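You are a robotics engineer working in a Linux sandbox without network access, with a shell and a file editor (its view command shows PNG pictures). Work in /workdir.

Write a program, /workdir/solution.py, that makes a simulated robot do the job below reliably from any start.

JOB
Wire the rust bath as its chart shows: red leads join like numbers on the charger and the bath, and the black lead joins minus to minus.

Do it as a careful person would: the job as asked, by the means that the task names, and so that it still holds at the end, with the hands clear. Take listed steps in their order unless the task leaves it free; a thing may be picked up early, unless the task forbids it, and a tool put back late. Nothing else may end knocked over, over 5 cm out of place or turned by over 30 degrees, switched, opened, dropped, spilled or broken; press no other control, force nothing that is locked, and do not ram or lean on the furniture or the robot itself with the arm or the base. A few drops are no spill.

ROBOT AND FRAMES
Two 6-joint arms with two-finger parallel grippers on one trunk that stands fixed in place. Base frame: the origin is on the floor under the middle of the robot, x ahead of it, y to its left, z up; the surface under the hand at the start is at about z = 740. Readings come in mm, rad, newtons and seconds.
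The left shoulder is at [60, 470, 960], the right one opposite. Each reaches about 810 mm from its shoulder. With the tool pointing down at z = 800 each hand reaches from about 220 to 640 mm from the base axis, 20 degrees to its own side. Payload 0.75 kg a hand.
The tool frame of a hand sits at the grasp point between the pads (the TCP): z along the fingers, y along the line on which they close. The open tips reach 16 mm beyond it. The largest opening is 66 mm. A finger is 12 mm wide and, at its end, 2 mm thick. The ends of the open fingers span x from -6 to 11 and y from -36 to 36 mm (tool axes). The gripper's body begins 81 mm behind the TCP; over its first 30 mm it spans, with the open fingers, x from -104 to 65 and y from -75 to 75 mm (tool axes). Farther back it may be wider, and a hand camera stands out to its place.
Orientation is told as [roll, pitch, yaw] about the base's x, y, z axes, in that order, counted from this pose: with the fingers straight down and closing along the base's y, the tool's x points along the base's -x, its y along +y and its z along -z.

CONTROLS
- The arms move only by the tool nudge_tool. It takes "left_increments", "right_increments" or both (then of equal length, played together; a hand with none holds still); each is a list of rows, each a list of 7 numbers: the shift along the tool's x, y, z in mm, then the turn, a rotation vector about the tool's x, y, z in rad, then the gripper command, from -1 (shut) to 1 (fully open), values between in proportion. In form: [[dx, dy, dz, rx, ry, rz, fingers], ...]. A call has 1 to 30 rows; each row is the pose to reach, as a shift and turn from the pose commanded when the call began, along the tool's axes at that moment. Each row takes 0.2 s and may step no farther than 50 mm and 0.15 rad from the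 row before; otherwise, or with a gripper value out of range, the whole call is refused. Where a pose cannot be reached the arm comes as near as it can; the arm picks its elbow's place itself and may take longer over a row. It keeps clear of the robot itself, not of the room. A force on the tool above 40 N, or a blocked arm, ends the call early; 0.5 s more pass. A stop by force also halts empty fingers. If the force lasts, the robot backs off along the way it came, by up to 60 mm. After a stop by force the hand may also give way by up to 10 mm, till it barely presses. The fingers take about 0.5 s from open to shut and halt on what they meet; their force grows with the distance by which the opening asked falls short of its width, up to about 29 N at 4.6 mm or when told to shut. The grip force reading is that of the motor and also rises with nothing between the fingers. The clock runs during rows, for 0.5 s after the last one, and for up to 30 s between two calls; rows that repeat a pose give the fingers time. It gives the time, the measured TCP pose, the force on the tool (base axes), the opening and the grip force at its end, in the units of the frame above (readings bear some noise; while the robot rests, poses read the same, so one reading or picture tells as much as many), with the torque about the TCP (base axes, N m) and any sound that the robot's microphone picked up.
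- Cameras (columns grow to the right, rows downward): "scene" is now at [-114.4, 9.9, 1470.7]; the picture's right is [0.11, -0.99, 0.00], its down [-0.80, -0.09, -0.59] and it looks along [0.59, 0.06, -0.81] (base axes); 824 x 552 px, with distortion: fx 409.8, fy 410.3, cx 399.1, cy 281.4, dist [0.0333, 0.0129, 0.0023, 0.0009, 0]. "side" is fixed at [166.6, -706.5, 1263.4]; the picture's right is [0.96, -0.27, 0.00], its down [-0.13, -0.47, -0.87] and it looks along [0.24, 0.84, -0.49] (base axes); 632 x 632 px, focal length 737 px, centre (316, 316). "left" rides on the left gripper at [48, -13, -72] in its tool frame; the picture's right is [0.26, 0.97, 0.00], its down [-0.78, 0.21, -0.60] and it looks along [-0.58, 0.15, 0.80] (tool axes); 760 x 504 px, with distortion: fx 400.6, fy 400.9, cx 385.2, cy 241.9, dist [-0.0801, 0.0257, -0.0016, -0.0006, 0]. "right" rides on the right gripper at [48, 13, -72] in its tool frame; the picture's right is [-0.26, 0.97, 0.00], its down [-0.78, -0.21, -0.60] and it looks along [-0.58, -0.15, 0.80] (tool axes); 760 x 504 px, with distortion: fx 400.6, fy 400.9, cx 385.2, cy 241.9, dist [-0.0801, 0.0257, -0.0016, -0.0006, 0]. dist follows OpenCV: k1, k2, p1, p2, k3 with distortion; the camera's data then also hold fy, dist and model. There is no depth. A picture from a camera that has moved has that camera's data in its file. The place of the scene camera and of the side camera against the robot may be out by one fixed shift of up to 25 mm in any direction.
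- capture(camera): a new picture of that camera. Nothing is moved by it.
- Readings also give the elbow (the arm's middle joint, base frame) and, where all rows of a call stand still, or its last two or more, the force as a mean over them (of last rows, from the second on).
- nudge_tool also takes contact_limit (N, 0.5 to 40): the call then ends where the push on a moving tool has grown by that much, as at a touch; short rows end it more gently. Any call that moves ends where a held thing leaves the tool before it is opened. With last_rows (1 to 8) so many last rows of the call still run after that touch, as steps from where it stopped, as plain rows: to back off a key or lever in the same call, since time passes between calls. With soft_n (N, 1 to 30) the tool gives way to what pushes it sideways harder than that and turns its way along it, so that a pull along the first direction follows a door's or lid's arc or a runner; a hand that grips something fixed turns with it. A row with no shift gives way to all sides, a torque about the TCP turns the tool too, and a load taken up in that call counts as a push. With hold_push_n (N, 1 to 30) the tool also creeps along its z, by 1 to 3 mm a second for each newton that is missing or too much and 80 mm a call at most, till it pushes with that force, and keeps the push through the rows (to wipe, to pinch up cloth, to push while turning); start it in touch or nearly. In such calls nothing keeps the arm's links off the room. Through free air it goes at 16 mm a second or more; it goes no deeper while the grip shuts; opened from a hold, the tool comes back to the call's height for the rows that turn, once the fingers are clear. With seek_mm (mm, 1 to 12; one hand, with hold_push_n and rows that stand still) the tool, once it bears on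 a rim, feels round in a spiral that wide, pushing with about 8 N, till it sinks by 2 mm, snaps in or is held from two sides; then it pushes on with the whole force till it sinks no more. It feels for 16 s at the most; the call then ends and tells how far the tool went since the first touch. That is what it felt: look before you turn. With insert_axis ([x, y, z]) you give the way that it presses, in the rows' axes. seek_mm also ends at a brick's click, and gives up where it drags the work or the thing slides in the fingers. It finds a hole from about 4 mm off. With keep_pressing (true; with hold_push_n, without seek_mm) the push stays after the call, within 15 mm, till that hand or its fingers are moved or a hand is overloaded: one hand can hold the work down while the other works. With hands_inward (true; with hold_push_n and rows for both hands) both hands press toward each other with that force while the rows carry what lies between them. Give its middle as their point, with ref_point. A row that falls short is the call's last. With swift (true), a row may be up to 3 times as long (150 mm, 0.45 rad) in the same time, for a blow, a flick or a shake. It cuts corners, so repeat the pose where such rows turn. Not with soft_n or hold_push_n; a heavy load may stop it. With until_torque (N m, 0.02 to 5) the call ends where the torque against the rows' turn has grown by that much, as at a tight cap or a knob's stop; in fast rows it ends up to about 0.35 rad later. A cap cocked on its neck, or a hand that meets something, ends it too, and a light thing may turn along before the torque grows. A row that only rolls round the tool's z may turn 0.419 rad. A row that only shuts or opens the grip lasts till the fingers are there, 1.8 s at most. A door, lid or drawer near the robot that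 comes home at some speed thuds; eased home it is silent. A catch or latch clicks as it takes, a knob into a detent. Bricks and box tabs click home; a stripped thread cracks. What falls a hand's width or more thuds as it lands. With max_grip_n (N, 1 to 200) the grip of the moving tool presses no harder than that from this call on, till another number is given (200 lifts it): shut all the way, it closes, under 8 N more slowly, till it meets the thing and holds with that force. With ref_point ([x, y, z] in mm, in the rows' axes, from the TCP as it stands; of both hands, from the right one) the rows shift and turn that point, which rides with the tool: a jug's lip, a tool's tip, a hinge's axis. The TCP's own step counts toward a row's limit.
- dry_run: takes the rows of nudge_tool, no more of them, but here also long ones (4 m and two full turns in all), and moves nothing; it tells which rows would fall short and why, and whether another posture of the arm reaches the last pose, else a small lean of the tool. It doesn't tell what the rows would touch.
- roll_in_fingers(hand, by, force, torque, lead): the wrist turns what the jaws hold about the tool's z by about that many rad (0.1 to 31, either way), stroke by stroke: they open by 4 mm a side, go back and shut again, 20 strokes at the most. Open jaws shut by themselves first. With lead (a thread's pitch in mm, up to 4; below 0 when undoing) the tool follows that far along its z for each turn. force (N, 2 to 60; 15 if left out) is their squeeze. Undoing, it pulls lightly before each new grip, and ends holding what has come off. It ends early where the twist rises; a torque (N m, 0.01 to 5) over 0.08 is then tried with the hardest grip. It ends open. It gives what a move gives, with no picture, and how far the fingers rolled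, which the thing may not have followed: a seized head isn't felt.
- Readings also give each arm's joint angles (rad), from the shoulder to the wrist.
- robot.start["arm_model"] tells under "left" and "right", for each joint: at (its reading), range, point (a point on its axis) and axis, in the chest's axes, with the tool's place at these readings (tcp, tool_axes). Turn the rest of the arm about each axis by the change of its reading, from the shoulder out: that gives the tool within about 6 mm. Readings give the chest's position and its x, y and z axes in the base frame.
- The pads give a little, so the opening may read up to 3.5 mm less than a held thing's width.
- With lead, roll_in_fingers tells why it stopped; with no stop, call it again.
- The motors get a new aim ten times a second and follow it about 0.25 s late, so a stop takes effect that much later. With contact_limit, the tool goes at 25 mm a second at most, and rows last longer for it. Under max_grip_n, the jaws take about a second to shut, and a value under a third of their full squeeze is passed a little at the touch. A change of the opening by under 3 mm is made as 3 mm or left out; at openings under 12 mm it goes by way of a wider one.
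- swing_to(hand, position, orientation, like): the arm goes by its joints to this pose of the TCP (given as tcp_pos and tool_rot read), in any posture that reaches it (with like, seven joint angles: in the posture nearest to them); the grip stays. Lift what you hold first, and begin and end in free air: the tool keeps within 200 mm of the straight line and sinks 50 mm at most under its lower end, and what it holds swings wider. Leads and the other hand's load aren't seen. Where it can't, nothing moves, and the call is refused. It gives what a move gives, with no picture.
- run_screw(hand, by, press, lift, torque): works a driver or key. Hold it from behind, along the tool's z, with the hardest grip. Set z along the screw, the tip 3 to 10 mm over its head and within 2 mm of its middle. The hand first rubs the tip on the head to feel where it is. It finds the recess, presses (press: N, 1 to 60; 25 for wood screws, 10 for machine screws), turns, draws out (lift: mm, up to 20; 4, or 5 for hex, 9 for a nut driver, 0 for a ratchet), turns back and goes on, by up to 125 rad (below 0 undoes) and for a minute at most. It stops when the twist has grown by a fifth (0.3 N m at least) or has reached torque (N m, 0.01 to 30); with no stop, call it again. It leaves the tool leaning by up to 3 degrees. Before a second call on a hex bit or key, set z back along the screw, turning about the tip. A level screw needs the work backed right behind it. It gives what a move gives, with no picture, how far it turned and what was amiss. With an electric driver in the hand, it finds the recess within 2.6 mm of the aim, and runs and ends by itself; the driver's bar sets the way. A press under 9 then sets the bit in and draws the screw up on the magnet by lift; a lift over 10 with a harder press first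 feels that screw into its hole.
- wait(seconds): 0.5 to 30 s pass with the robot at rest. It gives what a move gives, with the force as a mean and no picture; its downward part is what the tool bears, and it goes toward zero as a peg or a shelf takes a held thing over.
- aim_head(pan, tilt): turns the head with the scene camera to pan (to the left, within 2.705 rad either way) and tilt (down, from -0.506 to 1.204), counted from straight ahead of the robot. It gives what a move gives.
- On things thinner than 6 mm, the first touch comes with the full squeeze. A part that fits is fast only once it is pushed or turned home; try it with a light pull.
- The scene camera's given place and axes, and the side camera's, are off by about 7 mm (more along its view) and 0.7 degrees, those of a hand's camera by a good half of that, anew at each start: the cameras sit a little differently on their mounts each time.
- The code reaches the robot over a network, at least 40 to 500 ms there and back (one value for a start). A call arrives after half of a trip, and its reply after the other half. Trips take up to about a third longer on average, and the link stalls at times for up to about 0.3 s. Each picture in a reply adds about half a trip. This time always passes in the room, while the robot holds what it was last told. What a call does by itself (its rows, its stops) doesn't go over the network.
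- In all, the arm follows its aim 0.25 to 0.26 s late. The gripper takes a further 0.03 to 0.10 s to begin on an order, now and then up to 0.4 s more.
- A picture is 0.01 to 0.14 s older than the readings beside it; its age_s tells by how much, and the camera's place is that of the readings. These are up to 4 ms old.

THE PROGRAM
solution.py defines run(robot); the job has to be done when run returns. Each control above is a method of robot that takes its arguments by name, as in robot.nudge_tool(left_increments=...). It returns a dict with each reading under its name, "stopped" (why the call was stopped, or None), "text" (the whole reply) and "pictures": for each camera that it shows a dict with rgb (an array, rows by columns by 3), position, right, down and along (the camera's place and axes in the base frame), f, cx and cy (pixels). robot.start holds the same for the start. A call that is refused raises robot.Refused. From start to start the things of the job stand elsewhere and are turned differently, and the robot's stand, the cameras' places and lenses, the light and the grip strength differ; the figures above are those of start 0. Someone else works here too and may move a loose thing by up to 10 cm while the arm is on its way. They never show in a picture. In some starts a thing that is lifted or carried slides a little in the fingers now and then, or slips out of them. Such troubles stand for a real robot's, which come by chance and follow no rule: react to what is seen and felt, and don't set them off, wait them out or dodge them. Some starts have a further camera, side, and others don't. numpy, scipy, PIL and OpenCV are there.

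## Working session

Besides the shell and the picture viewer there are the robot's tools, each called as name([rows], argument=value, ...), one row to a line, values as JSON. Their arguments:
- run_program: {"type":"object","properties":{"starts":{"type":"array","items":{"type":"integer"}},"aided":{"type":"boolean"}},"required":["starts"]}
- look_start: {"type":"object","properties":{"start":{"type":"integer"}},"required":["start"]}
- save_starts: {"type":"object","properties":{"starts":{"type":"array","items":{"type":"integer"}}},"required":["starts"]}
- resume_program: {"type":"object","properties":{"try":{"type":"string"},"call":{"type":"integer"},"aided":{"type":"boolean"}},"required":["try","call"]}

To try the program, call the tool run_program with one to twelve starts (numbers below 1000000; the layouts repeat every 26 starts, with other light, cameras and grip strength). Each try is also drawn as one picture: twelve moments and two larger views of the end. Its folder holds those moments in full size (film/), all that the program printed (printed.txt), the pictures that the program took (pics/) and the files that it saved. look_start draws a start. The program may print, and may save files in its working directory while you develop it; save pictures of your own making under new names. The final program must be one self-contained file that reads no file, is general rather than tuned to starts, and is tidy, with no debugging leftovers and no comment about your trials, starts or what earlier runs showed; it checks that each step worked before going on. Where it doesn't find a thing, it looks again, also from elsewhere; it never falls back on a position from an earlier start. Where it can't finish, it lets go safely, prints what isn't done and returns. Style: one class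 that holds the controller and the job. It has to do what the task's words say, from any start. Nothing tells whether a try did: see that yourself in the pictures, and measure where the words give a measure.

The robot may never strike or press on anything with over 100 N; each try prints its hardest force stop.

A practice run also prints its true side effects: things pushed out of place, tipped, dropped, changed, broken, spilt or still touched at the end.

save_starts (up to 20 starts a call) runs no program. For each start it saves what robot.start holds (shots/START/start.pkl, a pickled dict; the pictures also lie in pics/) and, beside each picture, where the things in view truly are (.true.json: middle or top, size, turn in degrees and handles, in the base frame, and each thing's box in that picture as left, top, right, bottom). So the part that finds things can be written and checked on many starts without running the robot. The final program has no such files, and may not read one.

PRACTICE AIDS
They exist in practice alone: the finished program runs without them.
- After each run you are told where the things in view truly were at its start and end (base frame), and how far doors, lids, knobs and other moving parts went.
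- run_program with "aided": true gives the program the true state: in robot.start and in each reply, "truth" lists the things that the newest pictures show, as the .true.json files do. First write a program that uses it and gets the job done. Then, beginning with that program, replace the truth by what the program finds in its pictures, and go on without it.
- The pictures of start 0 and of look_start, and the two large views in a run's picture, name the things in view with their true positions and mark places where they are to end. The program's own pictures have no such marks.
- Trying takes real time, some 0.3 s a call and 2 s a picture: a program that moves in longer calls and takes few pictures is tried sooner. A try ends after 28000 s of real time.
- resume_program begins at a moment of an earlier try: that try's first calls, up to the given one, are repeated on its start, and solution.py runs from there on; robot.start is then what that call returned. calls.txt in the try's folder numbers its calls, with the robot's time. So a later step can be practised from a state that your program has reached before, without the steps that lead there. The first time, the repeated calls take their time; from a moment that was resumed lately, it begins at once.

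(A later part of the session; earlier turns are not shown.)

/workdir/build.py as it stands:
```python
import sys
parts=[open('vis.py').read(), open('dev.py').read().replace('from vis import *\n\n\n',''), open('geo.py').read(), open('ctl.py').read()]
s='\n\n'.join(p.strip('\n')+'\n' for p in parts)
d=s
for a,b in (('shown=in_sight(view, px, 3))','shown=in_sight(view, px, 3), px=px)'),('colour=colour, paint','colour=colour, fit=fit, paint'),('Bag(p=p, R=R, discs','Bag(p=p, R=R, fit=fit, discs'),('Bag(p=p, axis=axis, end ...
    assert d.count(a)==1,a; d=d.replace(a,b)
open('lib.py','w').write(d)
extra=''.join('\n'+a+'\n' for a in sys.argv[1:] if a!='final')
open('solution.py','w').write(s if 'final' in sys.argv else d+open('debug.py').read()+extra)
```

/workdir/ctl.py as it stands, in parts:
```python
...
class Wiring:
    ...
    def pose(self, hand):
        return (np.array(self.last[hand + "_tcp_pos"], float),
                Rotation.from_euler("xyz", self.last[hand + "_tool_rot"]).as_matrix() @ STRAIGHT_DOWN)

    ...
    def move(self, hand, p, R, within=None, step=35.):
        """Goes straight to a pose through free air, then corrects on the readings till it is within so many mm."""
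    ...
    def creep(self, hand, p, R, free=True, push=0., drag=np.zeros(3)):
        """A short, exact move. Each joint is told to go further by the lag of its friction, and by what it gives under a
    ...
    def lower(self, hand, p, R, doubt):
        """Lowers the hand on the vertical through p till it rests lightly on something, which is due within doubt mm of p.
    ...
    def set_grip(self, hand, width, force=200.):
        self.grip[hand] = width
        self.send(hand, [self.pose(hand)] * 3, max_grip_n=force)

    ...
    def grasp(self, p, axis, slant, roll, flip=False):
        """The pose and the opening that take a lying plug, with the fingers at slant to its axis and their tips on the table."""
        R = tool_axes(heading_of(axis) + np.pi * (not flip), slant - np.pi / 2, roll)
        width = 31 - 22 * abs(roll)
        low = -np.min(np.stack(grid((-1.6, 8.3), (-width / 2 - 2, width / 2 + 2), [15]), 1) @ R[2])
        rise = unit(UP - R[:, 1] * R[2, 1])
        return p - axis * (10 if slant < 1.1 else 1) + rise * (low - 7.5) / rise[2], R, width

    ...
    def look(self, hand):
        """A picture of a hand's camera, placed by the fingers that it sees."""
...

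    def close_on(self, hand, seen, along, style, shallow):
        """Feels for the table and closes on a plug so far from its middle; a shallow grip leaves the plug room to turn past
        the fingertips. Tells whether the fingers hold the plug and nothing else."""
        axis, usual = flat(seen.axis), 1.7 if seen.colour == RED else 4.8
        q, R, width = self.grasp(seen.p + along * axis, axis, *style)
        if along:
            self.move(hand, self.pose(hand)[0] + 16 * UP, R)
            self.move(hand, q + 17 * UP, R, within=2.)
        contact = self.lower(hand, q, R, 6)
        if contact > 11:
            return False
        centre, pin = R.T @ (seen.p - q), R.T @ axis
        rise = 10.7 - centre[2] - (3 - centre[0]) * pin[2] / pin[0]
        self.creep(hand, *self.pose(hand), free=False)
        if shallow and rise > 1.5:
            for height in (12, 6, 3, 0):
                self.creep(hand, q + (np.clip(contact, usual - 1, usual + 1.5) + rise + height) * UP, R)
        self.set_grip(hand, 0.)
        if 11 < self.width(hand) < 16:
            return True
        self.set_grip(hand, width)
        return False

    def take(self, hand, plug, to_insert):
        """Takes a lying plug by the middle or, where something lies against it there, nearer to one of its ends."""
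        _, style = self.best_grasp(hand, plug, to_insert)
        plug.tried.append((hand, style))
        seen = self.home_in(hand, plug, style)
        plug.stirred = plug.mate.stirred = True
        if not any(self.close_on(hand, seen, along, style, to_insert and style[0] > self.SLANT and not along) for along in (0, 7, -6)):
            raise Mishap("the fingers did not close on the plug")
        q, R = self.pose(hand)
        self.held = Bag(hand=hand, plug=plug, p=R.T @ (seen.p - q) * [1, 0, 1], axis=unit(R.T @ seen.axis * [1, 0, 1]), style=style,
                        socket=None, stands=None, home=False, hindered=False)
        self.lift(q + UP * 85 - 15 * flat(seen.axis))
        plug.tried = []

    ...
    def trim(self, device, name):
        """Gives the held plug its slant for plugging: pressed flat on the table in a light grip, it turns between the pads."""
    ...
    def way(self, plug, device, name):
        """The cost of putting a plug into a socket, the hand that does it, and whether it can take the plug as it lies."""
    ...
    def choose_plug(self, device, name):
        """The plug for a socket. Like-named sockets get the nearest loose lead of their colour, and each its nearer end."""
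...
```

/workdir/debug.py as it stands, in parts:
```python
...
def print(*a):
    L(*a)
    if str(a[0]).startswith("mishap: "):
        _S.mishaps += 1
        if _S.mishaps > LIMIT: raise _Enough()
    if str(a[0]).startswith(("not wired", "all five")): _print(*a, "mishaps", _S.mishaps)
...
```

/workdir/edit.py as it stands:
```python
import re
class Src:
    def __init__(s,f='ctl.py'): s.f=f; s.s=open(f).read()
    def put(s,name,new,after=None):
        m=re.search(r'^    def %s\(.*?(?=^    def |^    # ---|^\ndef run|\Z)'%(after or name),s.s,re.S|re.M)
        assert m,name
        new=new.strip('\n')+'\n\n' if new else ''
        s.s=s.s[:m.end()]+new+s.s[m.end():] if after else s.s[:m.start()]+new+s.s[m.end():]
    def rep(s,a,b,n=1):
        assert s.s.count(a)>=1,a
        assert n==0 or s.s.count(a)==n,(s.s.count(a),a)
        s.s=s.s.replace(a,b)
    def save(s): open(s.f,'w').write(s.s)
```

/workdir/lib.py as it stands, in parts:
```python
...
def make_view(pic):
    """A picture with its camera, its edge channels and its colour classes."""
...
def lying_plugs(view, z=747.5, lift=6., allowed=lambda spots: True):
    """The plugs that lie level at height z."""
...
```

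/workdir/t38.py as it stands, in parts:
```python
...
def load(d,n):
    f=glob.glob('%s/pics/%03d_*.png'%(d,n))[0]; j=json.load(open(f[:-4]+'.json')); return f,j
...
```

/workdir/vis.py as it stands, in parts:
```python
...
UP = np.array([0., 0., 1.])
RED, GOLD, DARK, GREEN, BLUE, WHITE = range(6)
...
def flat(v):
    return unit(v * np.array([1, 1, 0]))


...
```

View /workdir/v/a.png

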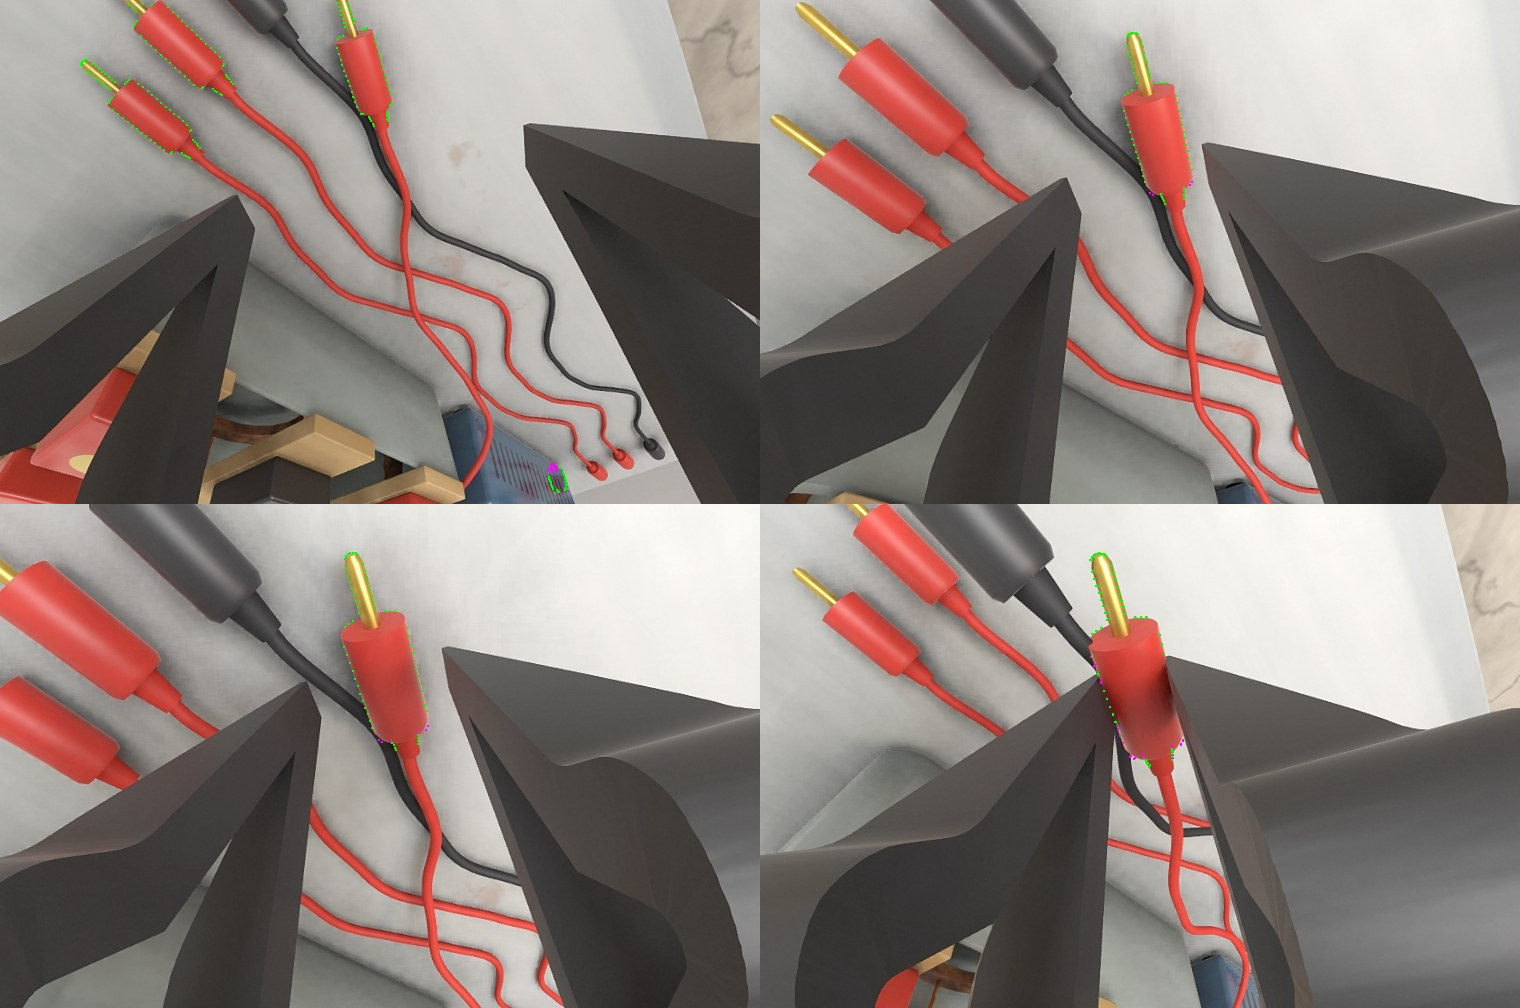

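```bash
cd /workdir && cat > ed16.py <<'EOF'
from edit import Src
s=Src('ctl.py')
s.put('close_on', '''
    def close_on(self, hand, seen, along, style, shallow):
        """Feels for the table and closes on a plug so far from its middle; a shallow grip leaves the plug room to turn past
        the fingertips. Tells whether the fingers hold the plug and nothing else: a cord only shows in a light grip."""
        axis, usual = flat(seen.axis), 1.7 if seen.colour == RED else 4.8
        q, R, width = self.grasp(seen.p + along * axis, axis, *style)
        if along:
            self.move(hand, q + 17 * UP, R, within=2.)
        contact = self.lower(hand, q, R, 6)
        if contact <= 11:
            centre, pin = R.T @ (seen.p - q), R.T @ axis
            rise = 10.7 - centre[2] - (3 - centre[0]) * pin[2] / pin[0]
            self.creep(hand, *self.pose(hand), free=False)
            if shallow and rise > 1.5:
                for height in (12, 6, 3, 0):
                    self.creep(hand, q + (np.clip(contact, usual - 1, usual + 1.5) + rise + height) * UP, R)
            self.set_grip(hand, 0.)
            if 11 < self.width(hand) < 16:
                self.set_grip(hand, 0., 5.)
            if 11 < self.width(hand) < 15.1:
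                self.set_grip(hand, 0.)
                return True
            caught = 15 < self.width(hand) < 24
            self.set_grip(hand, width)
            if caught:
                self.part(hand, R, width)
        self.move(hand, self.pose(hand)[0] + 16 * UP, R)
        self.grip[hand] = min(width, 24.)
        return False
''')
s.put('part', '''
    def part(self, hand, R, width):
        """Sets the fingertips down by the flanks of the plug between them and spreads them, to push off a cord that lies against it."""
        p = self.pose(hand)[0]
        self.move(hand, p + 10 * UP, R, within=1.5)
        self.set_grip(hand, 16.)
        self.lower(hand, p - 2 * UP, R, 4)
        self.set_grip(hand, width)
''', after='close_on')
s.rep("for along in (0, 7, -6)):", "for along in (0, 0, 7, -6)):")
s.save()
EOF
cp ctl.py ctl_v11b.py; python3 ed16.py; sed -n '/def close_on/,/def hover/p' ctl.py; cat debug.py | head -70; cat y4.py
```

```text
    def close_on(self, hand, seen, along, style, shallow):
        """Feels for the table and closes on a plug so far from its middle; a shallow grip leaves the plug room to turn past
        the fingertips. Tells whether the fingers hold the plug and nothing else: a cord only shows in a light grip."""
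        axis, usual = flat(seen.axis), 1.7 if seen.colour == RED else 4.8
        q, R, width = self.grasp(seen.p + along * axis, axis, *style)
        if along:
            self.move(hand, q + 17 * UP, R, within=2.)
        contact = self.lower(hand, q, R, 6)
        if contact <= 11:
            centre, pin = R.T @ (seen.p - q), R.T @ axis
            rise = 10.7 - centre[2] - (3 - centre[0]) * pin[2] / pin[0]
            self.creep(hand, *self.pose(hand), free=False)
            if shallow and rise > 1.5:
                for height in (12, 6, 3, 0):
                    self.creep(hand, q + (np.clip(contact, usual - 1, usual + 1.5) + rise + height) * UP, R)
            self.set_grip(hand, 0.)
            if 11 < self.width(hand) < 16:
                self.set_grip(hand, 0., 5.)
            if 11 < self.width(hand) < 15.1:
                self.set_grip(hand, 0.)
                return True
            caught = 15 < self.width(hand) < 24
            self.set_grip(hand, width)
            if caught:
                self.part(hand, R, width)
        self.move(hand, self.pose(hand)[0] + 16 * UP, R)
        self.grip[hand] = min(width, 24.)
        return False

    def part(self, hand, R, width):
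        """Sets the fingertips down by the flanks of the plug between them and spreads them, to push off a cord that lies against it."""
        p = self.pose(hand)[0]
        self.move(hand, p + 10 * UP, R, within=1.5)
        self.set_grip(hand, 16.)
        self.lower(hand, p - 2 * UP, R, 4)
        self.set_grip(hand, width)

    def take(self, hand, plug, to_insert):
        """Takes a lying plug by the middle or, where something lies against it there, nearer to one of its ends."""
        _, style = self.best_grasp(hand, plug, to_insert)
        plug.tried.append((hand, style))
        seen = self.home_in(hand, plug, style)
        plug.stirred = plug.mate.stirred = True
        if not any(self.close_on(hand, seen, along, style, to_insert and style[0] > self.SLANT and not along) for along in (0, 0, 7, -6)):
            raise Mishap("the fingers did not close on the plug")
        q, R = self.pose(hand)
        self.held = Bag(hand=hand, plug=plug, p=R.T @ (seen.p - q) * [1, 0, 1], axis=unit(R.T @ seen.axis * [1, 0, 1]), style=style,
                        socket=None, stands=None, home=False, hindered=False)
        self.lift(q + UP * 85 - 15 * flat(seen.axis))
        plug.tried = []

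    def hover(self, p, axis, style, height):


# ======== development only ========
import time as _time, pickle as _pickle, traceback as _tb
from PIL import Image as _Image, ImageDraw as _Draw
np.set_printoptions(precision=1, suppress=True, linewidth=250)
_log = open("log.txt", "w"); _views = []; _S = Bag(depth=0, n=0, truth=None, w=None)
def L(*a): _log.write(" " * _S.depth + " ".join(str(x) for x in a) + "\n"); _log.flush()
def _s(v):
    if isinstance(v, Bag):
        if hasattr(v, "name"): return v.name
        if hasattr(v, "rgb"): return "view"
        if hasattr(v, "colour"): return "plug%s%s" % ("RGK"[v.colour], v.p[:2].round())
        return "bag"
    if isinstance(v, np.ndarray):
        if v.shape == (3, 3): return "R" + str(np.degrees(Rotation.from_matrix(v @ STRAIGHT_DOWN).as_euler("ZXY")).round())
        return str(v.round(2))
    if isinstance(v, (tuple, list)): return "(" + ",".join(_s(x) for x in v[:8]) + ")"
    if isinstance(v, float): return "%.2f" % v
    return str(v)
def _flush():
    while _views:
        n, v, fits = _views.pop()
        im = _Image.fromarray((255 * (v.rgb / 255.) ** .8).astype(np.uint8)); d = _Draw.Draw(im)
        for f in fits:
            for p, g, s in zip(f.px, f.good, f.shown):
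                if s: d.rectangle([p[0] - .5, p[1] - .5, p[0] + .5, p[1] + .5], fill=(0, 255, 0) if g > .4 else (255, 0, 255))
        im.save("o%03d.jpg" % n, quality=88)
def _rec(name, pick):
    f = globals()[name]
    def g(view, *a, **k):
        r = f(view, *a, **k)
        if _views: _views[-1][2].extend(pick(r))
        if name == "find_device" and len(a) > 7:
            with open("fits.pkl", "ab") as o: _pickle.dump(dict(n=_S.n, pic=_S.pic, p=view.p, R=view.R, tcp=view.tcp, hidden=np.packbits(view.hidden), dev=a[0].name, filled={n: p.colour for n, p in a[0].filled.items()}, args=a[1:], found=(r.p, r.R, r.score, r.discs)), o)
        if name == "find_device": L("  dev", a[0].name, r.p, np.degrees(turn_of(r.R @ a[2].T)), "d", r.p - a[1], "score %.2f" % r.score, [int(x) for x in r.discs.values()])
        if name == "fit_held": L("  held", "search" in k, "%.2f %.2f" % (2 * r.match - r.ends, r.ends), r.p, "slant %.1f" % np.degrees(np.arctan2(r.axis[0], r.axis[2])))
        if name == "lying_plugs": L("  plugs", " ".join("%s%s%d/%d" % ("RGK"[p.colour], p.p.round().astype(int), p.paint * 100, p.edges * 100) for p in r if p.edges > .4))
        return r
    globals()[name] = g
_rec("find_device", lambda r: [r.fit]); _rec("lying_plugs", lambda r: [p.fit for p in r if p.edges > .45]); _rec("fit_held", lambda r: [r.fit])
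_mv = make_view
def make_view(pic):
    _flush(); v = _mv(pic); _views.append((_S.n, v, [])); return v
class _Robot:
    def __init__(s, r): s.r = r; s.start = r.start; s.Refused = r.Refused
    def __getattr__(s, name):
        def f(**k):
            r = getattr(s.r, name)(**k); _S.n += 1
            if name == "capture":
                T = r.get("truth"); o = ""; pic = r["pictures"][k["camera"]]
                if k["camera"] == "scene": _S.scene = dict(pic, rgb=cv2.imencode(".png", pic["rgb"])[1])
                else: _S.pic = {a: b for a, b in pic.items() if a != "rgb"}
                if T and k["camera"] != "scene":
                    p = _S.w.pose(k["camera"])[0]; P = [t for t in T if "plug" in t["name"]]
                    if P: t = min(P, key=lambda t: np.linalg.norm(t["centre"] - p)); o = "true %s tilt %s yaw %s" % (t["centre"], t["tilt"], t["yaw"])
                L("  #%d pic" % _S.n, k["camera"], o)
            elif name == "nudge_tool":
                h = "left" if "left_increments" in k else "right"; opt = {a: b for a, b in k.items() if "incr" not in a and a != "insert_axis"}
                extra = [l.replace("the commanded pose is now the measured one", "RB").replace(" tool went since the first touch", "").replace("the force on the tool changed", "touch")[:110] for l in r["text"].split("\n") if l and not l.startswith(("left_", "right_", "time", "chest", "head ", "left joints allow", "right joints allow"))]
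                L("  #%d t%.0f" % (_S.n, r["time_s"]), h[0], len(k[h + "_increments"]), _S.goal, "->", np.array(r[h + "_tcp_pos"]), "F", np.array(r[h + "_force"]).round(), "w", r[h + "_grip_width"], opt or "", extra or "")
            return r
        return f
def _state(w):
    ix = lambda p: next((i for i, q in enumerate(w.plugs) if q is p), None)
    return dict(devices=[(d.p, d.heading, d.seen_by, {n: ix(p) for n, p in d.filled.items()}) for d in w.devices], offset=w.offset, table=w.table, mount=w.mount,
                plugs=[dict(vars(p), mate=ix(p.mate), socket=p.socket and (p.socket[0].name == "bath", p.socket[1])) for p in w.plugs], leads={n: ix(p) for n, p in w.leads.items()},
                pic=_S.scene, last={k: v for k, v in w.last.items() if k not in ("pictures", "truth")})
def _trace(name):
    f = getattr(Wiring, name)
def tail(k=0):
    for l in open('log.txt').read().split('\n'):
        if '#' in l or '!!' in l: _print(' '.join(l.split()).replace("{'max_grip_n': ",'g').replace('[ ','[')[:100].split(' ',2)[2])
def go(w):
    self=w; held,hand=w.held,w.held.hand; held.p=np.array([3.2,0,12.])
    start,R=self.pose(hand); ahead=flat(R[:,2]); left=np.cross(UP,ahead); drag=np.zeros(3)
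    for i,(pull,forth,aside) in enumerate(((2,0,0),(4,0,0),(5,0,0),(5,5,0),(5,-5,0),(5,0,5),(5,0,-5),(7,0,0),(7,5,0),(7,-5,0),(7,0,5),(7,0,-5),(9,0,0),(9,5,0),(9,-5,0),(9,0,5),(9,0,-5))):
        force=np.array(self.last[hand+"_force"])
        drag=np.clip(drag+0.7*(force*[1,1,0]+forth*ahead+aside*left),-10,10)
        self.creep(hand,np.r_[start[:2],self.pose(hand)[0][2]],R,free=False,push=-pull,drag=drag)
        if self.pose(hand)[0][2]>start[2]+12: break
    w.look(hand); tail()
```

```bash
cd /workdir && cat > ed17.py <<'EOF'
from edit import Src
s=Src('ctl.py')
s.put('close_on', '''
    def close_on(self, hand, seen, along, style, shallow):
        """Feels for the table and closes on a plug so far from its middle; a shallow grip leaves the plug room to turn past
        the fingertips. Tells whether the fingers hold the plug and nothing else: a cord only shows in a light grip."""
        axis, usual = flat(seen.axis), 1.7 if seen.colour == RED else 4.8
        q, R, width = self.grasp(seen.p + along * axis, axis, *style)
        if along:
            self.move(hand, q + 17 * UP, R, within=2.)
        contact = self.lower(hand, q, R, 6)
        if contact <= 11:
            centre, pin = R.T @ (seen.p - q), R.T @ axis
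            rise = 10.7 - centre[2] - (3 - centre[0]) * pin[2] / pin[0]
            self.creep(hand, *self.pose(hand), free=False)
            if shallow and rise > 1.5:
                for height in (12, 6, 3, 0):
                    self.creep(hand, q + (np.clip(contact, usual - 1, usual + 1.5) + rise + height) * UP, R)
            self.set_grip(hand, 0.)
            if 11 < self.width(hand) < 16:
                self.set_grip(hand, 0., 5.)
            gap = self.width(hand)
            if 11 < gap < 15.1:
                self.set_grip(hand, 0.)
                return True
            self.set_grip(hand, width)
            if 15 < gap < 22:
                self.part(hand, R, width)
                width = min(width, 24.)
        self.move(hand, self.pose(hand)[0] + 16 * UP, R)
        self.set_grip(hand, width)
        return False
''')
s.save()
EOF
python3 ed17.py; sed -n 70,110p debug.py; cat > y5.py <<'EOF'
def go(w):
    plug=w.choose_plug(w.devices[1],'2')
    _,hand,ready=w.way(plug,w.devices[1],'2')
    w.take(hand,plug,True)
    w.trim(w.devices[1],'2')
    w.look(hand)
EOF
python3 rs2.py y5.py 051_81:220
```

```text
    f = getattr(Wiring, name)
    def g(self, *a, **k):
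        if name == "advance": _pickle.dump(_state(self), open("s%04d.pkl" % _S.n, "wb"))
        _S.w = self; L(name, *map(_s, a)); _S.depth += 1
        try:
            r = f(self, *a, **k)
            if name == "sound": L("= sounded", self.held.p, "hindered" * bool(self.held.hindered))
            elif name == "survey": L("= stands", " ".join("%s%s" % (d.name[0], n) for d in self.devices for n in d.filled), "loose", [_s(p) + "?" * (not p.seen) for p in self.plugs if not p.socket])
            elif r is not None: L("=", _s(r))
            if name == "take": L("mount", [(m.p - m.told_p, round(m.quality, 2)) for m in self.mount.values()], "offset", list(self.offset.values()))
            return r
        except Mishap as m:
            L("!!", m); raise
        finally: _S.depth -= 1
    setattr(Wiring, name, g)
for _n in "advance survey choose_plug take lay insert shift spot sound lower recover press search rake shove pull_out put_back sweep trim approach sight close_on touch pivot face hoist".split():
    if hasattr(Wiring, _n): _trace(_n)
def _goal(name):
    f = getattr(Wiring, name)
    def g(self, hand, p, R, *a, **k):
        _S.goal = "%s%s%s" % (name[0], p, " F%d" % k["push"] if k.get("push") else ""); r = f(self, hand, p, R, *a, **k); _S.goal = ""; return r
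    setattr(Wiring, name, g)
_S.goal = ""; _goal("move"); _goal("creep")
_print = print; LIMIT = 4; _S.mishaps = 0
class _Enough(Exception): pass
def print(*a):
    L(*a)
    if str(a[0]).startswith("mishap: "):
        _S.mishaps += 1
        if _S.mishaps > LIMIT: raise _Enough()
    if str(a[0]).startswith(("not wired", "all five")): _print(*a, "mishaps", _S.mishaps)
_sg = Wiring.set_grip
def _set_grip(self, hand, width, force=200.):
    if width == 26. and "truth" in self.robot.start: L("gap"); self.look(hand); L("= 0 ")
    _sg(self, hand, width, force)
Wiring.set_grip = _set_grip
def run(robot):
    try: Wiring(_Robot(robot)).run()
    except _Enough: _print("gave up")
    except Exception: L(_tb.format_exc()); _print(_tb.format_exc()[-300:])
    _flush()
051_81:220 {'n': 220, 'k': 220, 'dev': 1, 'name': '2', 'plug': [346.0, -137.0], 'hand': 'left', 'slant': 56.8, 'p': [1.7, 0.4, 12.4]}
```

```bash
cd /workdir && cat > t44.py <<'EOF'
import glob,json,numpy as np,random,warnings,traceback,sys
from PIL import Image
warnings.simplefilter('error')
import lib
from lib import *
fs=sorted(glob.glob('runs/051_start84/pics/*.png')+glob.glob('runs/051_start95/pics/*.png'))
rest=glob.glob('runs/05[01]*/pics/*.png'); random.seed(1); random.shuffle(rest)
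bad=0;n=0
for f in fs+rest[:500]:
    if 'side' in f: continue
    j=json.load(open(f[:-3]+'json')); pic=dict(j,rgb=np.array(Image.open(f).convert('RGB')))
    if 'position' not in pic: print(j.keys()); break
    try:
        v=make_view(pic); lying_plugs(v); n+=1
    except Exception:
        bad+=1; print(f,traceback.format_exc()[-300:],flush=True)
print('done',n,bad)
EOF
nproc; (timeout 900 python3 t44.py > t44.out 2>&1 &) ; sleep 20; cat t44.out
```

```text
2
Exception ignored in: <_io.FileIO name='runs/051_start84/pics/000_left.json' mode='rb' closefd=True>
Traceback (most recent call last):
  File "/workdir/t44.py", line 11, in <module>
    j=json.load(open(f[:-3]+'json')); pic=dict(j,rgb=np.array(Image.open(f).convert('RGB')))
ResourceWarning: unclosed file <_io.TextIOWrapper name='runs/051_start84/pics/000_left.json' mode='r' encoding='UTF-8'>
Exception ignored in: <_io.FileIO name='runs/051_start84/pics/000_right.json' mode='rb' closefd=True>
Traceback (most recent call last):
  File "/workdir/t44.py", line 11, in <module>
    j=json.load(open(f[:-3]+'json')); pic=dict(j,rgb=np.array(Image.open(f).convert('RGB')))
ResourceWarning: unclosed file <_io.TextIOWrapper name='runs/051_start84/pics/000_right.json' mode='r' encoding='UTF-8'>
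Exception ignored in: <_io.FileIO name='runs/051_start84/pics/000_scene.json' mode='rb' closefd=True>
Traceback (most recent call last):
  File "/workdir/t44.py", line 11, in <module>
    j=json.load(open(f[:-3]+'json')); pic=dict(j,rgb=np.array(Image.open(f).convert('RGB')))
ResourceWarning: unclosed file <_io.TextIOWrapper name='runs/051_start84/pics/000_scene.json' mode='r' encoding='UTF-8'>
Exception ignored in: <_io.FileIO name='runs/051_start84/pics/005_scene.json' mode='rb' closefd=True>
Traceback (most recent call last):
  File "/workdir/t44.py", line 11, in <module>
    j=json.load(open(f[:-3]+'json')); pic=dict(j,rgb=np.array(Image.open(f).convert('RGB')))
ResourceWarning: unclosed file <_io.TextIOWrapper name='runs/051_start84/pics/005_scene.json' mode='r' encoding='UTF-8'>
Exception ignored in: <_io.FileIO name='runs/051_start84/pics/009_left.json' mode='rb' closefd=True>
Traceback (most recent call last):
  File "/workdir/t44.py", line 11, in <module>
    j=json.load(open(f[:-3]+'json')); pic=dict(j,rgb=np.array(Image.open(f).convert('RGB')))
ResourceWarning: unclosed file <_io.TextIOWrapper name='runs/051_start84/pics/009_left.json' mode='r' encoding='UTF-8'>
Exception ignored in: <_io.FileIO name='runs/051_start84/pics/013_left.json' mode='rb' closefd=True>
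Traceback (most recent call last):
  File "/workdir/t44.py", line 11, in <module>
    j=json.load(open(f[:-3]+'json')); pic=dict(j,rgb=np.array(Image.open(f).convert('RGB')))
ResourceWarning: unclosed file <_io.TextIOWrapper name='runs/051_start84/pics/013_left.json' mode='r' encoding='UTF-8'>
Exception ignored in: <_io.FileIO name='runs/051_start84/pics/015_left.json' mode='rb' closefd=True>
Traceback (most recent call last):
  File "/workdir/t44.py", line 11, in <module>
    j=json.load(open(f[:-3]+'json')); pic=dict(j,rgb=np.array(Image.open(f).convert('RGB')))
ResourceWarning: unclosed file <_io.TextIOWrapper name='runs/051_start84/pics/015_left.json' mode='r' encoding='UTF-8'>
Exception ignored in: <_io.FileIO name='runs/051_start84/pics/017_left.json' mode='rb' closefd=True>
Traceback (most recent call last):
  File "/workdir/t44.py", line 11, in <module>
    j=json.load(open(f[:-3]+'json')); pic=dict(j,rgb=np.array(Image.open(f).convert('RGB')))
ResourceWarning: unclosed file <_io.TextIOWrapper name='runs/051_start84/pics/017_left.json' mode='r' encoding='UTF-8'>
Exception ignored in: <_io.FileIO name='runs/051_start84/pics/029_left.json' mode='rb' closefd=True>
Traceback (most recent call last):
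  File "/workdir/t44.py", line 11, in <module>
    j=json.load(open(f[:-3]+'json')); pic=dict(j,rgb=np.array(Image.open(f).convert('RGB')))
ResourceWarning: unclosed file <_io.TextIOWrapper name='runs/051_start84/pics/029_left.json' mode='r' encoding='UTF-8'>
Exception ignored in: <_io.FileIO name='runs/051_start84/pics/049_left.json' mode='rb' closefd=True>
Traceback (most recent call last):
  File "/workdir/t44.py", line 11, in <module>
    j=json.load(open(f[:-3]+'json')); pic=dict(j,rgb=np.array(Image.open(f).convert('RGB')))
ResourceWarning: unclosed file <_io.TextIOWrapper name='runs/051_start84/pics/049_left.json' mode='r' encoding='UTF-8'>
Exception ignored in: <_io.FileIO name='runs/051_start84/pics/053_left.json' mode='rb' closefd=True>
Traceback (most recent call last):
  File "/workdir/t44.py", line 11, in <module>
    j=json.load(open(f[:-3]+'json')); pic=dict(j,rgb=np.array(Image.open(f).convert('RGB')))
ResourceWarning: unclosed file <_io.TextIOWrapper name='runs/051_start84/pics/053_left.json' mode='r' encoding='UTF-8'>
Exception ignored in: <_io.FileIO name='runs/051_start84/pics/056_left.json' mode='rb' closefd=True>
Traceback (most recent call last):
  File "/workdir/t44.py", line 11, in <module>
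    j=json.load(open(f[:-3]+'json')); pic=dict(j,rgb=np.array(Image.open(f).convert('RGB')))
ResourceWarning: unclosed file <_io.TextIOWrapper name='runs/051_start84/pics/056_left.json' mode='r' encoding='UTF-8'>
Exception ignored in: <_io.FileIO name='runs/051_start84/pics/058_left.json' mode='rb' closefd=True>
Traceback (most recent call last):
  File "/workdir/t44.py", line 11, in <module>
    j=json.load(open(f[:-3]+'json')); pic=dict(j,rgb=np.array(Image.open(f).convert('RGB')))
ResourceWarning: unclosed file <_io.TextIOWrapper name='runs/051_start84/pics/058_left.json' mode='r' encoding='UTF-8'>
Exception ignored in: <_io.FileIO name='runs/051_start84/pics/068_left.json' mode='rb' closefd=True>
Traceback (most recent call last):
  File "/workdir/t44.py", line 11, in <module>
    j=json.load(open(f[:-3]+'json')); pic=dict(j,rgb=np.array(Image.open(f).convert('RGB')))
ResourceWarning: unclosed file <_io.TextIOWrapper name='runs/051_start84/pics/068_left.json' mode='r' encoding='UTF-8'>
Exception ignored in: <_io.FileIO name='runs/051_start84/pics/094_scene.json' mode='rb' closefd=True>
Traceback (most recent call last):
  File "/workdir/t44.py", line 11, in <module>
    j=json.load(open(f[:-3]+'json')); pic=dict(j,rgb=np.array(Image.open(f).convert('RGB')))
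ResourceWarning: unclosed file <_io.TextIOWrapper name='runs/051_start84/pics/094_scene.json' mode='r' encoding='UTF-8'>
Exception ignored in: <_io.FileIO name='runs/051_start84/pics/098_right.json' mode='rb' closefd=True>
Traceback (most recent call last):
  File "/workdir/t44.py", line 11, in <module>
    j=json.load(open(f[:-3]+'json')); pic=dict(j,rgb=np.array(Image.open(f).convert('RGB')))
ResourceWarning: unclosed file <_io.TextIOWrapper name='runs/051_start84/pics/098_right.json' mode='r' encoding='UTF-8'>
Exception ignored in: <_io.FileIO name='runs/051_start95/pics/000_left.json' mode='rb' closefd=True>
Traceback (most recent call last):
  File "/workdir/t44.py", line 11, in <module>
    j=json.load(open(f[:-3]+'json')); pic=dict(j,rgb=np.array(Image.open(f).convert('RGB')))
ResourceWarning: unclosed file <_io.TextIOWrapper name='runs/051_start95/pics/000_left.json' mode='r' encoding='UTF-8'>
Exception ignored in: <_io.FileIO name='runs/051_start95/pics/000_right.json' mode='rb' closefd=True>
Traceback (most recent call last):
  File "/workdir/t44.py", line 11, in <module>
    j=json.load(open(f[:-3]+'json')); pic=dict(j,rgb=np.array(Image.open(f).convert('RGB')))
ResourceWarning: unclosed file <_io.TextIOWrapper name='runs/051_start95/pics/000_right.json' mode='r' encoding='UTF-8'>
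Exception ignored in: <_io.FileIO name='runs/051_start95/pics/000_scene.json' mode='rb' closefd=True>
Traceback (most recent call last):
  File "/workdir/t44.py", line 11, in <module>
    j=json.load(open(f[:-3]+'json')); pic=dict(j,rgb=np.array(Image.open(f).convert('RGB')))
ResourceWarning: unclosed file <_io.TextIOWrapper name='runs/051_start95/pics/000_scene.json' mode='r' encoding='UTF-8'>
```

resume_program(try="051_start81", call=220, aided=true)

```text
start 81: the program ran to its end; ended at 388 s after 35 calls; force stops 0; side effects: rb lead1 b is still touched; picture: runs/052_start81/film.png
truly, at the start (base frame, mm): red lead middle [286.0, 76.0, 743.0]; red banana plug middle [300.0, 344.0, 747.0], turned 176.0 degrees; red banana plug middle [272.0, -193.0, 747.0], turned 175.0 degrees; red lead middle [336.0, 75.0, 743.0]; red banana plug middle [336.0, 344.0, 747.0], turned -180.0 degrees; red banana plug middle [336.0, -194.0, 747.0], turned 180.0 degrees; red lead middle [402.0, 77.0, 743.0]; red banana plug middle [402.0, 346.0, 747.0], turned -180.0 degrees; red banana plug middle [402.0, -192.0, 747.0], turned 180.0 degrees; red lead middle [435.0, 85.0, 743.0]; red banana plug middle [435.0, 354.0, 747.0], turned -180.0 degrees; red banana plug middle [435.0, -184.0, 747.0], turned 180.0 degrees; black lead middle [369.0, 80.0, 743.0]; black banana plug middle [369.0, 349.0, 747.0], turned -180.0 degrees; black banana plug middle [369.0, -189.0, 747.0], turned 180.0 degrees; grey rust bath middle [545.0, -32.0, 793.0], turned -90.0 degrees
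truly, at the end (base frame, mm): red lead middle [616.0, 187.0, 908.0]; red banana plug middle [510.0, 294.0, 832.0], turned 9.0 degrees; red banana plug middle [597.0, 55.0, 857.0], turned 154.0 degrees; red lead middle [448.0, 102.0, 812.0]; red banana plug middle [510.0, 256.0, 831.0], turned 14.0 degrees; red banana plug middle [348.0, -82.0, 797.0], turned -140.0 degrees; red lead middle [402.0, 77.0, 743.0]; red banana plug middle [402.0, 346.0, 747.0], turned -180.0 degrees; red banana plug middle [402.0, -192.0, 747.0], turned -180.0 degrees; red lead middle [435.0, 85.0, 743.0]; red banana plug middle [435.0, 354.0, 747.0], turned -180.0 degrees; black lead middle [372.0, 79.0, 743.0]; black banana plug middle [369.0, 349.0, 747.0], turned 180.0 degrees; black banana plug middle [344.0, -186.0, 748.0], turned 160.0 degrees; grey rust bath middle [544.0, -31.0, 793.0], turned -90.0 degrees; blue charger middle [527.0, 218.0, 780.0], turned -90.0 degrees
```

```bash
cd /workdir; grep -v -E "Exception ignored|^Traceback|t44.py|j=json|ResourceWarning" t44.out | head -20; cut -c1-150 runs/052_start81/log.txt | sed -n 12,80p; ls runs/052_start81/*.jpg
```

```text
done 517 0
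   plugs R[ 359 -138  745]100/94
   #226 t348 r 3 c[ 359.8 -137.3  769.9] -> [ 359.6 -137.9  769. ] F [1. 1. 1.] w 31.0  
   #227 pic right true [355.0, -139.0, 748.0] tilt 90 yaw -23.0
   plugs R[ 359 -137  746]100/91
 close_on right plugR[ 359. -137.] 0 (1.57,0,False) True
  lower right [ 359.1 -136.1  753.1] R[69.  0.  0.] 6
     #228 t350 r 2 c[ 359.1 -136.1  763.1] -> [ 358.  -137.7  763. ] F [-2. -4.  1.] w 31.0  
     #229 t351 r 2 c[ 359.1 -136.1  760.6] -> [ 359.  -136.4  760.1] F [-3. -3.  2.] w 31.0  
     #230 t353 r 2 c[ 359.1 -136.1  758.1] -> [ 360.8 -134.3  759.3] F [2. 1. 2.] w 31.0  
     #231 t354 r 2 c[ 359.1 -136.1  755.6] -> [ 360.2 -134.7  758.4] F [0. 1. 3.] w 31.0  
   = 5.27
    #232 t355 r 2 c[ 360.2 -134.7  758.4] -> [ 360.3 -134.6  757.9] F [-0. -1.  3.] w 31.0  
    #233 t356 r 3 c[ 359.1 -136.1  771.5] -> [ 358.1 -135.9  767.3] F [ 0. -1. -3.] w 31.0  
    #234 t358 r 2 c[ 359.1 -136.1  765.5] -> [ 360.  -134.8  767.8] F [-3. -2.  1.] w 31.0  
    #235 t359 r 2 c[ 359.1 -136.1  762.5] -> [ 361.6 -134.7  766.5] F [-1. -1.  1.] w 31.0  
    #236 t360 r 2 c[ 359.1 -136.1  759.5] -> [ 358.8 -135.9  759.5] F [-1. -2.  2.] w 31.0  
    #237 t362 r 3  -> [ 358.6 -135.6  759.1] F [-2. -3.  1.] w 13.4 {'max_grip_n': 200.0} 
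    #238 t363 r 3  -> [ 358.5 -135.5  759. ] F [-0. -1.  2.] w 14.2 {'max_grip_n': 5.0} 
    #239 t365 r 3  -> [ 358.7 -135.5  759. ] F [-1. -2.  6.] w 13.4 {'max_grip_n': 200.0} 
  = True
   #240 t366 r 4 m[ 364.  -121.5  844. ] -> [ 359.9 -127.3  824.4] F [-1.  0. -1.] w 13.4  
   #241 pic right true [355.0, -128.0, 813.0] tilt 92 yaw 155.0
   held False 0.43 0.08 [ 1.4 -0.2 13.4] slant 92.6
   held True 0.82 0.76 [-1.9 -0.2 14.1] slant 92.4
 mount [(array([-0.2,  2.8,  3.7]), np.float64(0.92)), (array([-3.6, -0.2,  6. ]), np.float64(0.97))] offset [array([19.2, 19.4,  0. ]), array([13. , 
trim bath 2
   #242 t370 r 12 m[333.  -52.5 821.7] -> [338.4 -46.4 842.9] F [1. 2. 2.] w 13.4  
   #243 t372 r 6 c[346.3 -67.4 781.7] -> [346.5 -67.4 783.3] F [0. 2. 2.] w 13.4  
   #244 t374 r 3  -> [346.7 -68.7 781.3] F [-2. -1.  2.] w 14.2 {'max_grip_n': 5.0} 
 lower right [346.3 -67.4 751.7] R[132.   0.  45.] 11
    #245 t376 r 3 c[346.3 -67.4 766.7] -> [347.6 -67.5 768.1] F [-2. -6.  3.] w 14.3  
    #246 t377 r 2 c[346.3 -67.4 764.2] -> [347.7 -68.1 766.2] F [ 1. -1.  4.] w 14.4  
    #247 t378 r 2 c[346.3 -67.4 761.7] -> [347.9 -67.6 762.8] F [-0. -1.  5.] w 14.6  
    #248 t380 r 2 c[346.3 -67.4 759.2] -> [347.9 -66.4 760.4] F [-1. -7.  6.] w 14.5  
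    #249 t381 r 2 c[346.3 -67.4 756.7] -> [347.9 -65.9 759.5] F [ 0. -1.  6.] w 14.3  
  = 7.76
   #250 t382 r 3 c[347.9 -65.9 759.5] F9 -> [348.1 -65.9 759.4] F [-2. -8. 16.] w 14.2  
   #251 t384 r 3 c[348.1 -65.9 759.4] -> [348.1 -65.8 759.3] F [-4. -7.  8.] w 14.2  
   #252 t385 r 3  -> [348.4 -65.5 759.3] F [-2.  1.  6.] w 13.4 {'max_grip_n': 200.0} 
   #253 t386 r 3 m[348.4 -65.5 829.3] -> [346.8 -67.7 808.2] F [ 2.  6. -2.] w 13.4  
   #254 pic right true [348.0, -82.0, 797.0] tilt 91 yaw -140.0
   held False 0.42 0.47 [-1.7 -0.1 14.2] slant 60.4
   held True 0.98 0.89 [ 1.2 -0.3 10.3] slant 50.0
  #255 pic right true [348.0, -82.0, 797.0] tilt 91 yaw -140.0
runs/052_start81/o000.jpg
runs/052_start81/o220.jpg
runs/052_start81/o223.jpg
runs/052_start81/o225.jpg
runs/052_start81/o227.jpg
runs/052_start81/o241.jpg
runs/052_start81/o254.jpg
runs/052_start81/o255.jpg
```

```bash
cd /workdir && cat > y5.py <<'EOF'
def go(w):
    plug=w.choose_plug(w.devices[1],'2')
    _,hand,ready=w.way(plug,w.devices[1],'2')
    co=w.close_on; n=[0]
    def close_on(hand,seen,along,style,shallow):
        n[0]+=1
        r=co(hand,seen,-3 if n[0]==1 else along,style,shallow and n[0]>1)
        w.look(hand); return r
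    w.close_on=close_on
    w.take(hand,plug,True)
    w.trim(w.devices[1],'2')
    w.look(hand)
EOF
python3 rs2.py y5.py 051_81:220
```

```text
051_81:220 {'n': 220, 'k': 220, 'dev': 1, 'name': '2', 'plug': [346.0, -137.0], 'hand': 'left', 'slant': 56.8, 'p': [1.7, 0.4, 12.4]}
```

resume_program(try="051_start81", call=220, aided=true)

```text
start 81: the program ran to its end; ended at 435 s after 71 calls; force stops 0; side effects: rb lead1 b is still touched; picture: runs/053_start81/film.png
truly, at the start (base frame, mm): red lead middle [286.0, 76.0, 743.0]; red banana plug middle [300.0, 344.0, 747.0], turned 176.0 degrees; red banana plug middle [272.0, -193.0, 747.0], turned 175.0 degrees; red lead middle [336.0, 75.0, 743.0]; red banana plug middle [336.0, 344.0, 747.0], turned -180.0 degrees; red banana plug middle [336.0, -194.0, 747.0], turned 180.0 degrees; red lead middle [402.0, 77.0, 743.0]; red banana plug middle [402.0, 346.0, 747.0], turned -180.0 degrees; red banana plug middle [402.0, -192.0, 747.0], turned 180.0 degrees; red lead middle [435.0, 85.0, 743.0]; red banana plug middle [435.0, 354.0, 747.0], turned -180.0 degrees; red banana plug middle [435.0, -184.0, 747.0], turned 180.0 degrees; black lead middle [369.0, 80.0, 743.0]; black banana plug middle [369.0, 349.0, 747.0], turned -180.0 degrees; black banana plug middle [369.0, -189.0, 747.0], turned 180.0 degrees; grey rust bath middle [545.0, -32.0, 793.0], turned -90.0 degrees
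truly, at the end (base frame, mm): red lead middle [616.0, 187.0, 908.0]; red banana plug middle [510.0, 294.0, 832.0], turned 10.0 degrees; red banana plug middle [597.0, 55.0, 857.0], turned 154.0 degrees; red lead middle [448.0, 103.0, 812.0]; red banana plug middle [510.0, 256.0, 831.0], turned 14.0 degrees; red banana plug middle [341.0, -77.0, 796.0], turned -143.0 degrees; red lead middle [402.0, 77.0, 743.0]; red banana plug middle [402.0, 346.0, 747.0], turned -180.0 degrees; red banana plug middle [402.0, -192.0, 747.0], turned -180.0 degrees; red lead middle [435.0, 85.0, 743.0]; red banana plug middle [435.0, 354.0, 747.0], turned -180.0 degrees; black lead middle [369.0, 78.0, 743.0]; black banana plug middle [369.0, 349.0, 747.0], turned -180.0 degrees; black banana plug middle [341.0, -188.0, 748.0], turned 22.0 degrees; grey rust bath middle [544.0, -31.0, 793.0], turned -90.0 degrees; blue charger middle [527.0, 218.0, 780.0], turned -90.0 degrees
Traceback (most recent call last):
  File "solution.py", line 1782, in run
    try: go(w)
         ~~^^^
  File "solution.py", line 1796, in go
    w.trim(w.devices[1],'2')
    ~~~~~~^^^^^^^^^^^^^^^^^^
  File "solution.py", line 1722, in g
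    r = f(self, *a, **k)
  File "solution.py", line 1222, in trim
    raise Mishap("the plug does not take its place in the fingers")
<run_path>.Mishap: the plug does not take its place in the fingers
```

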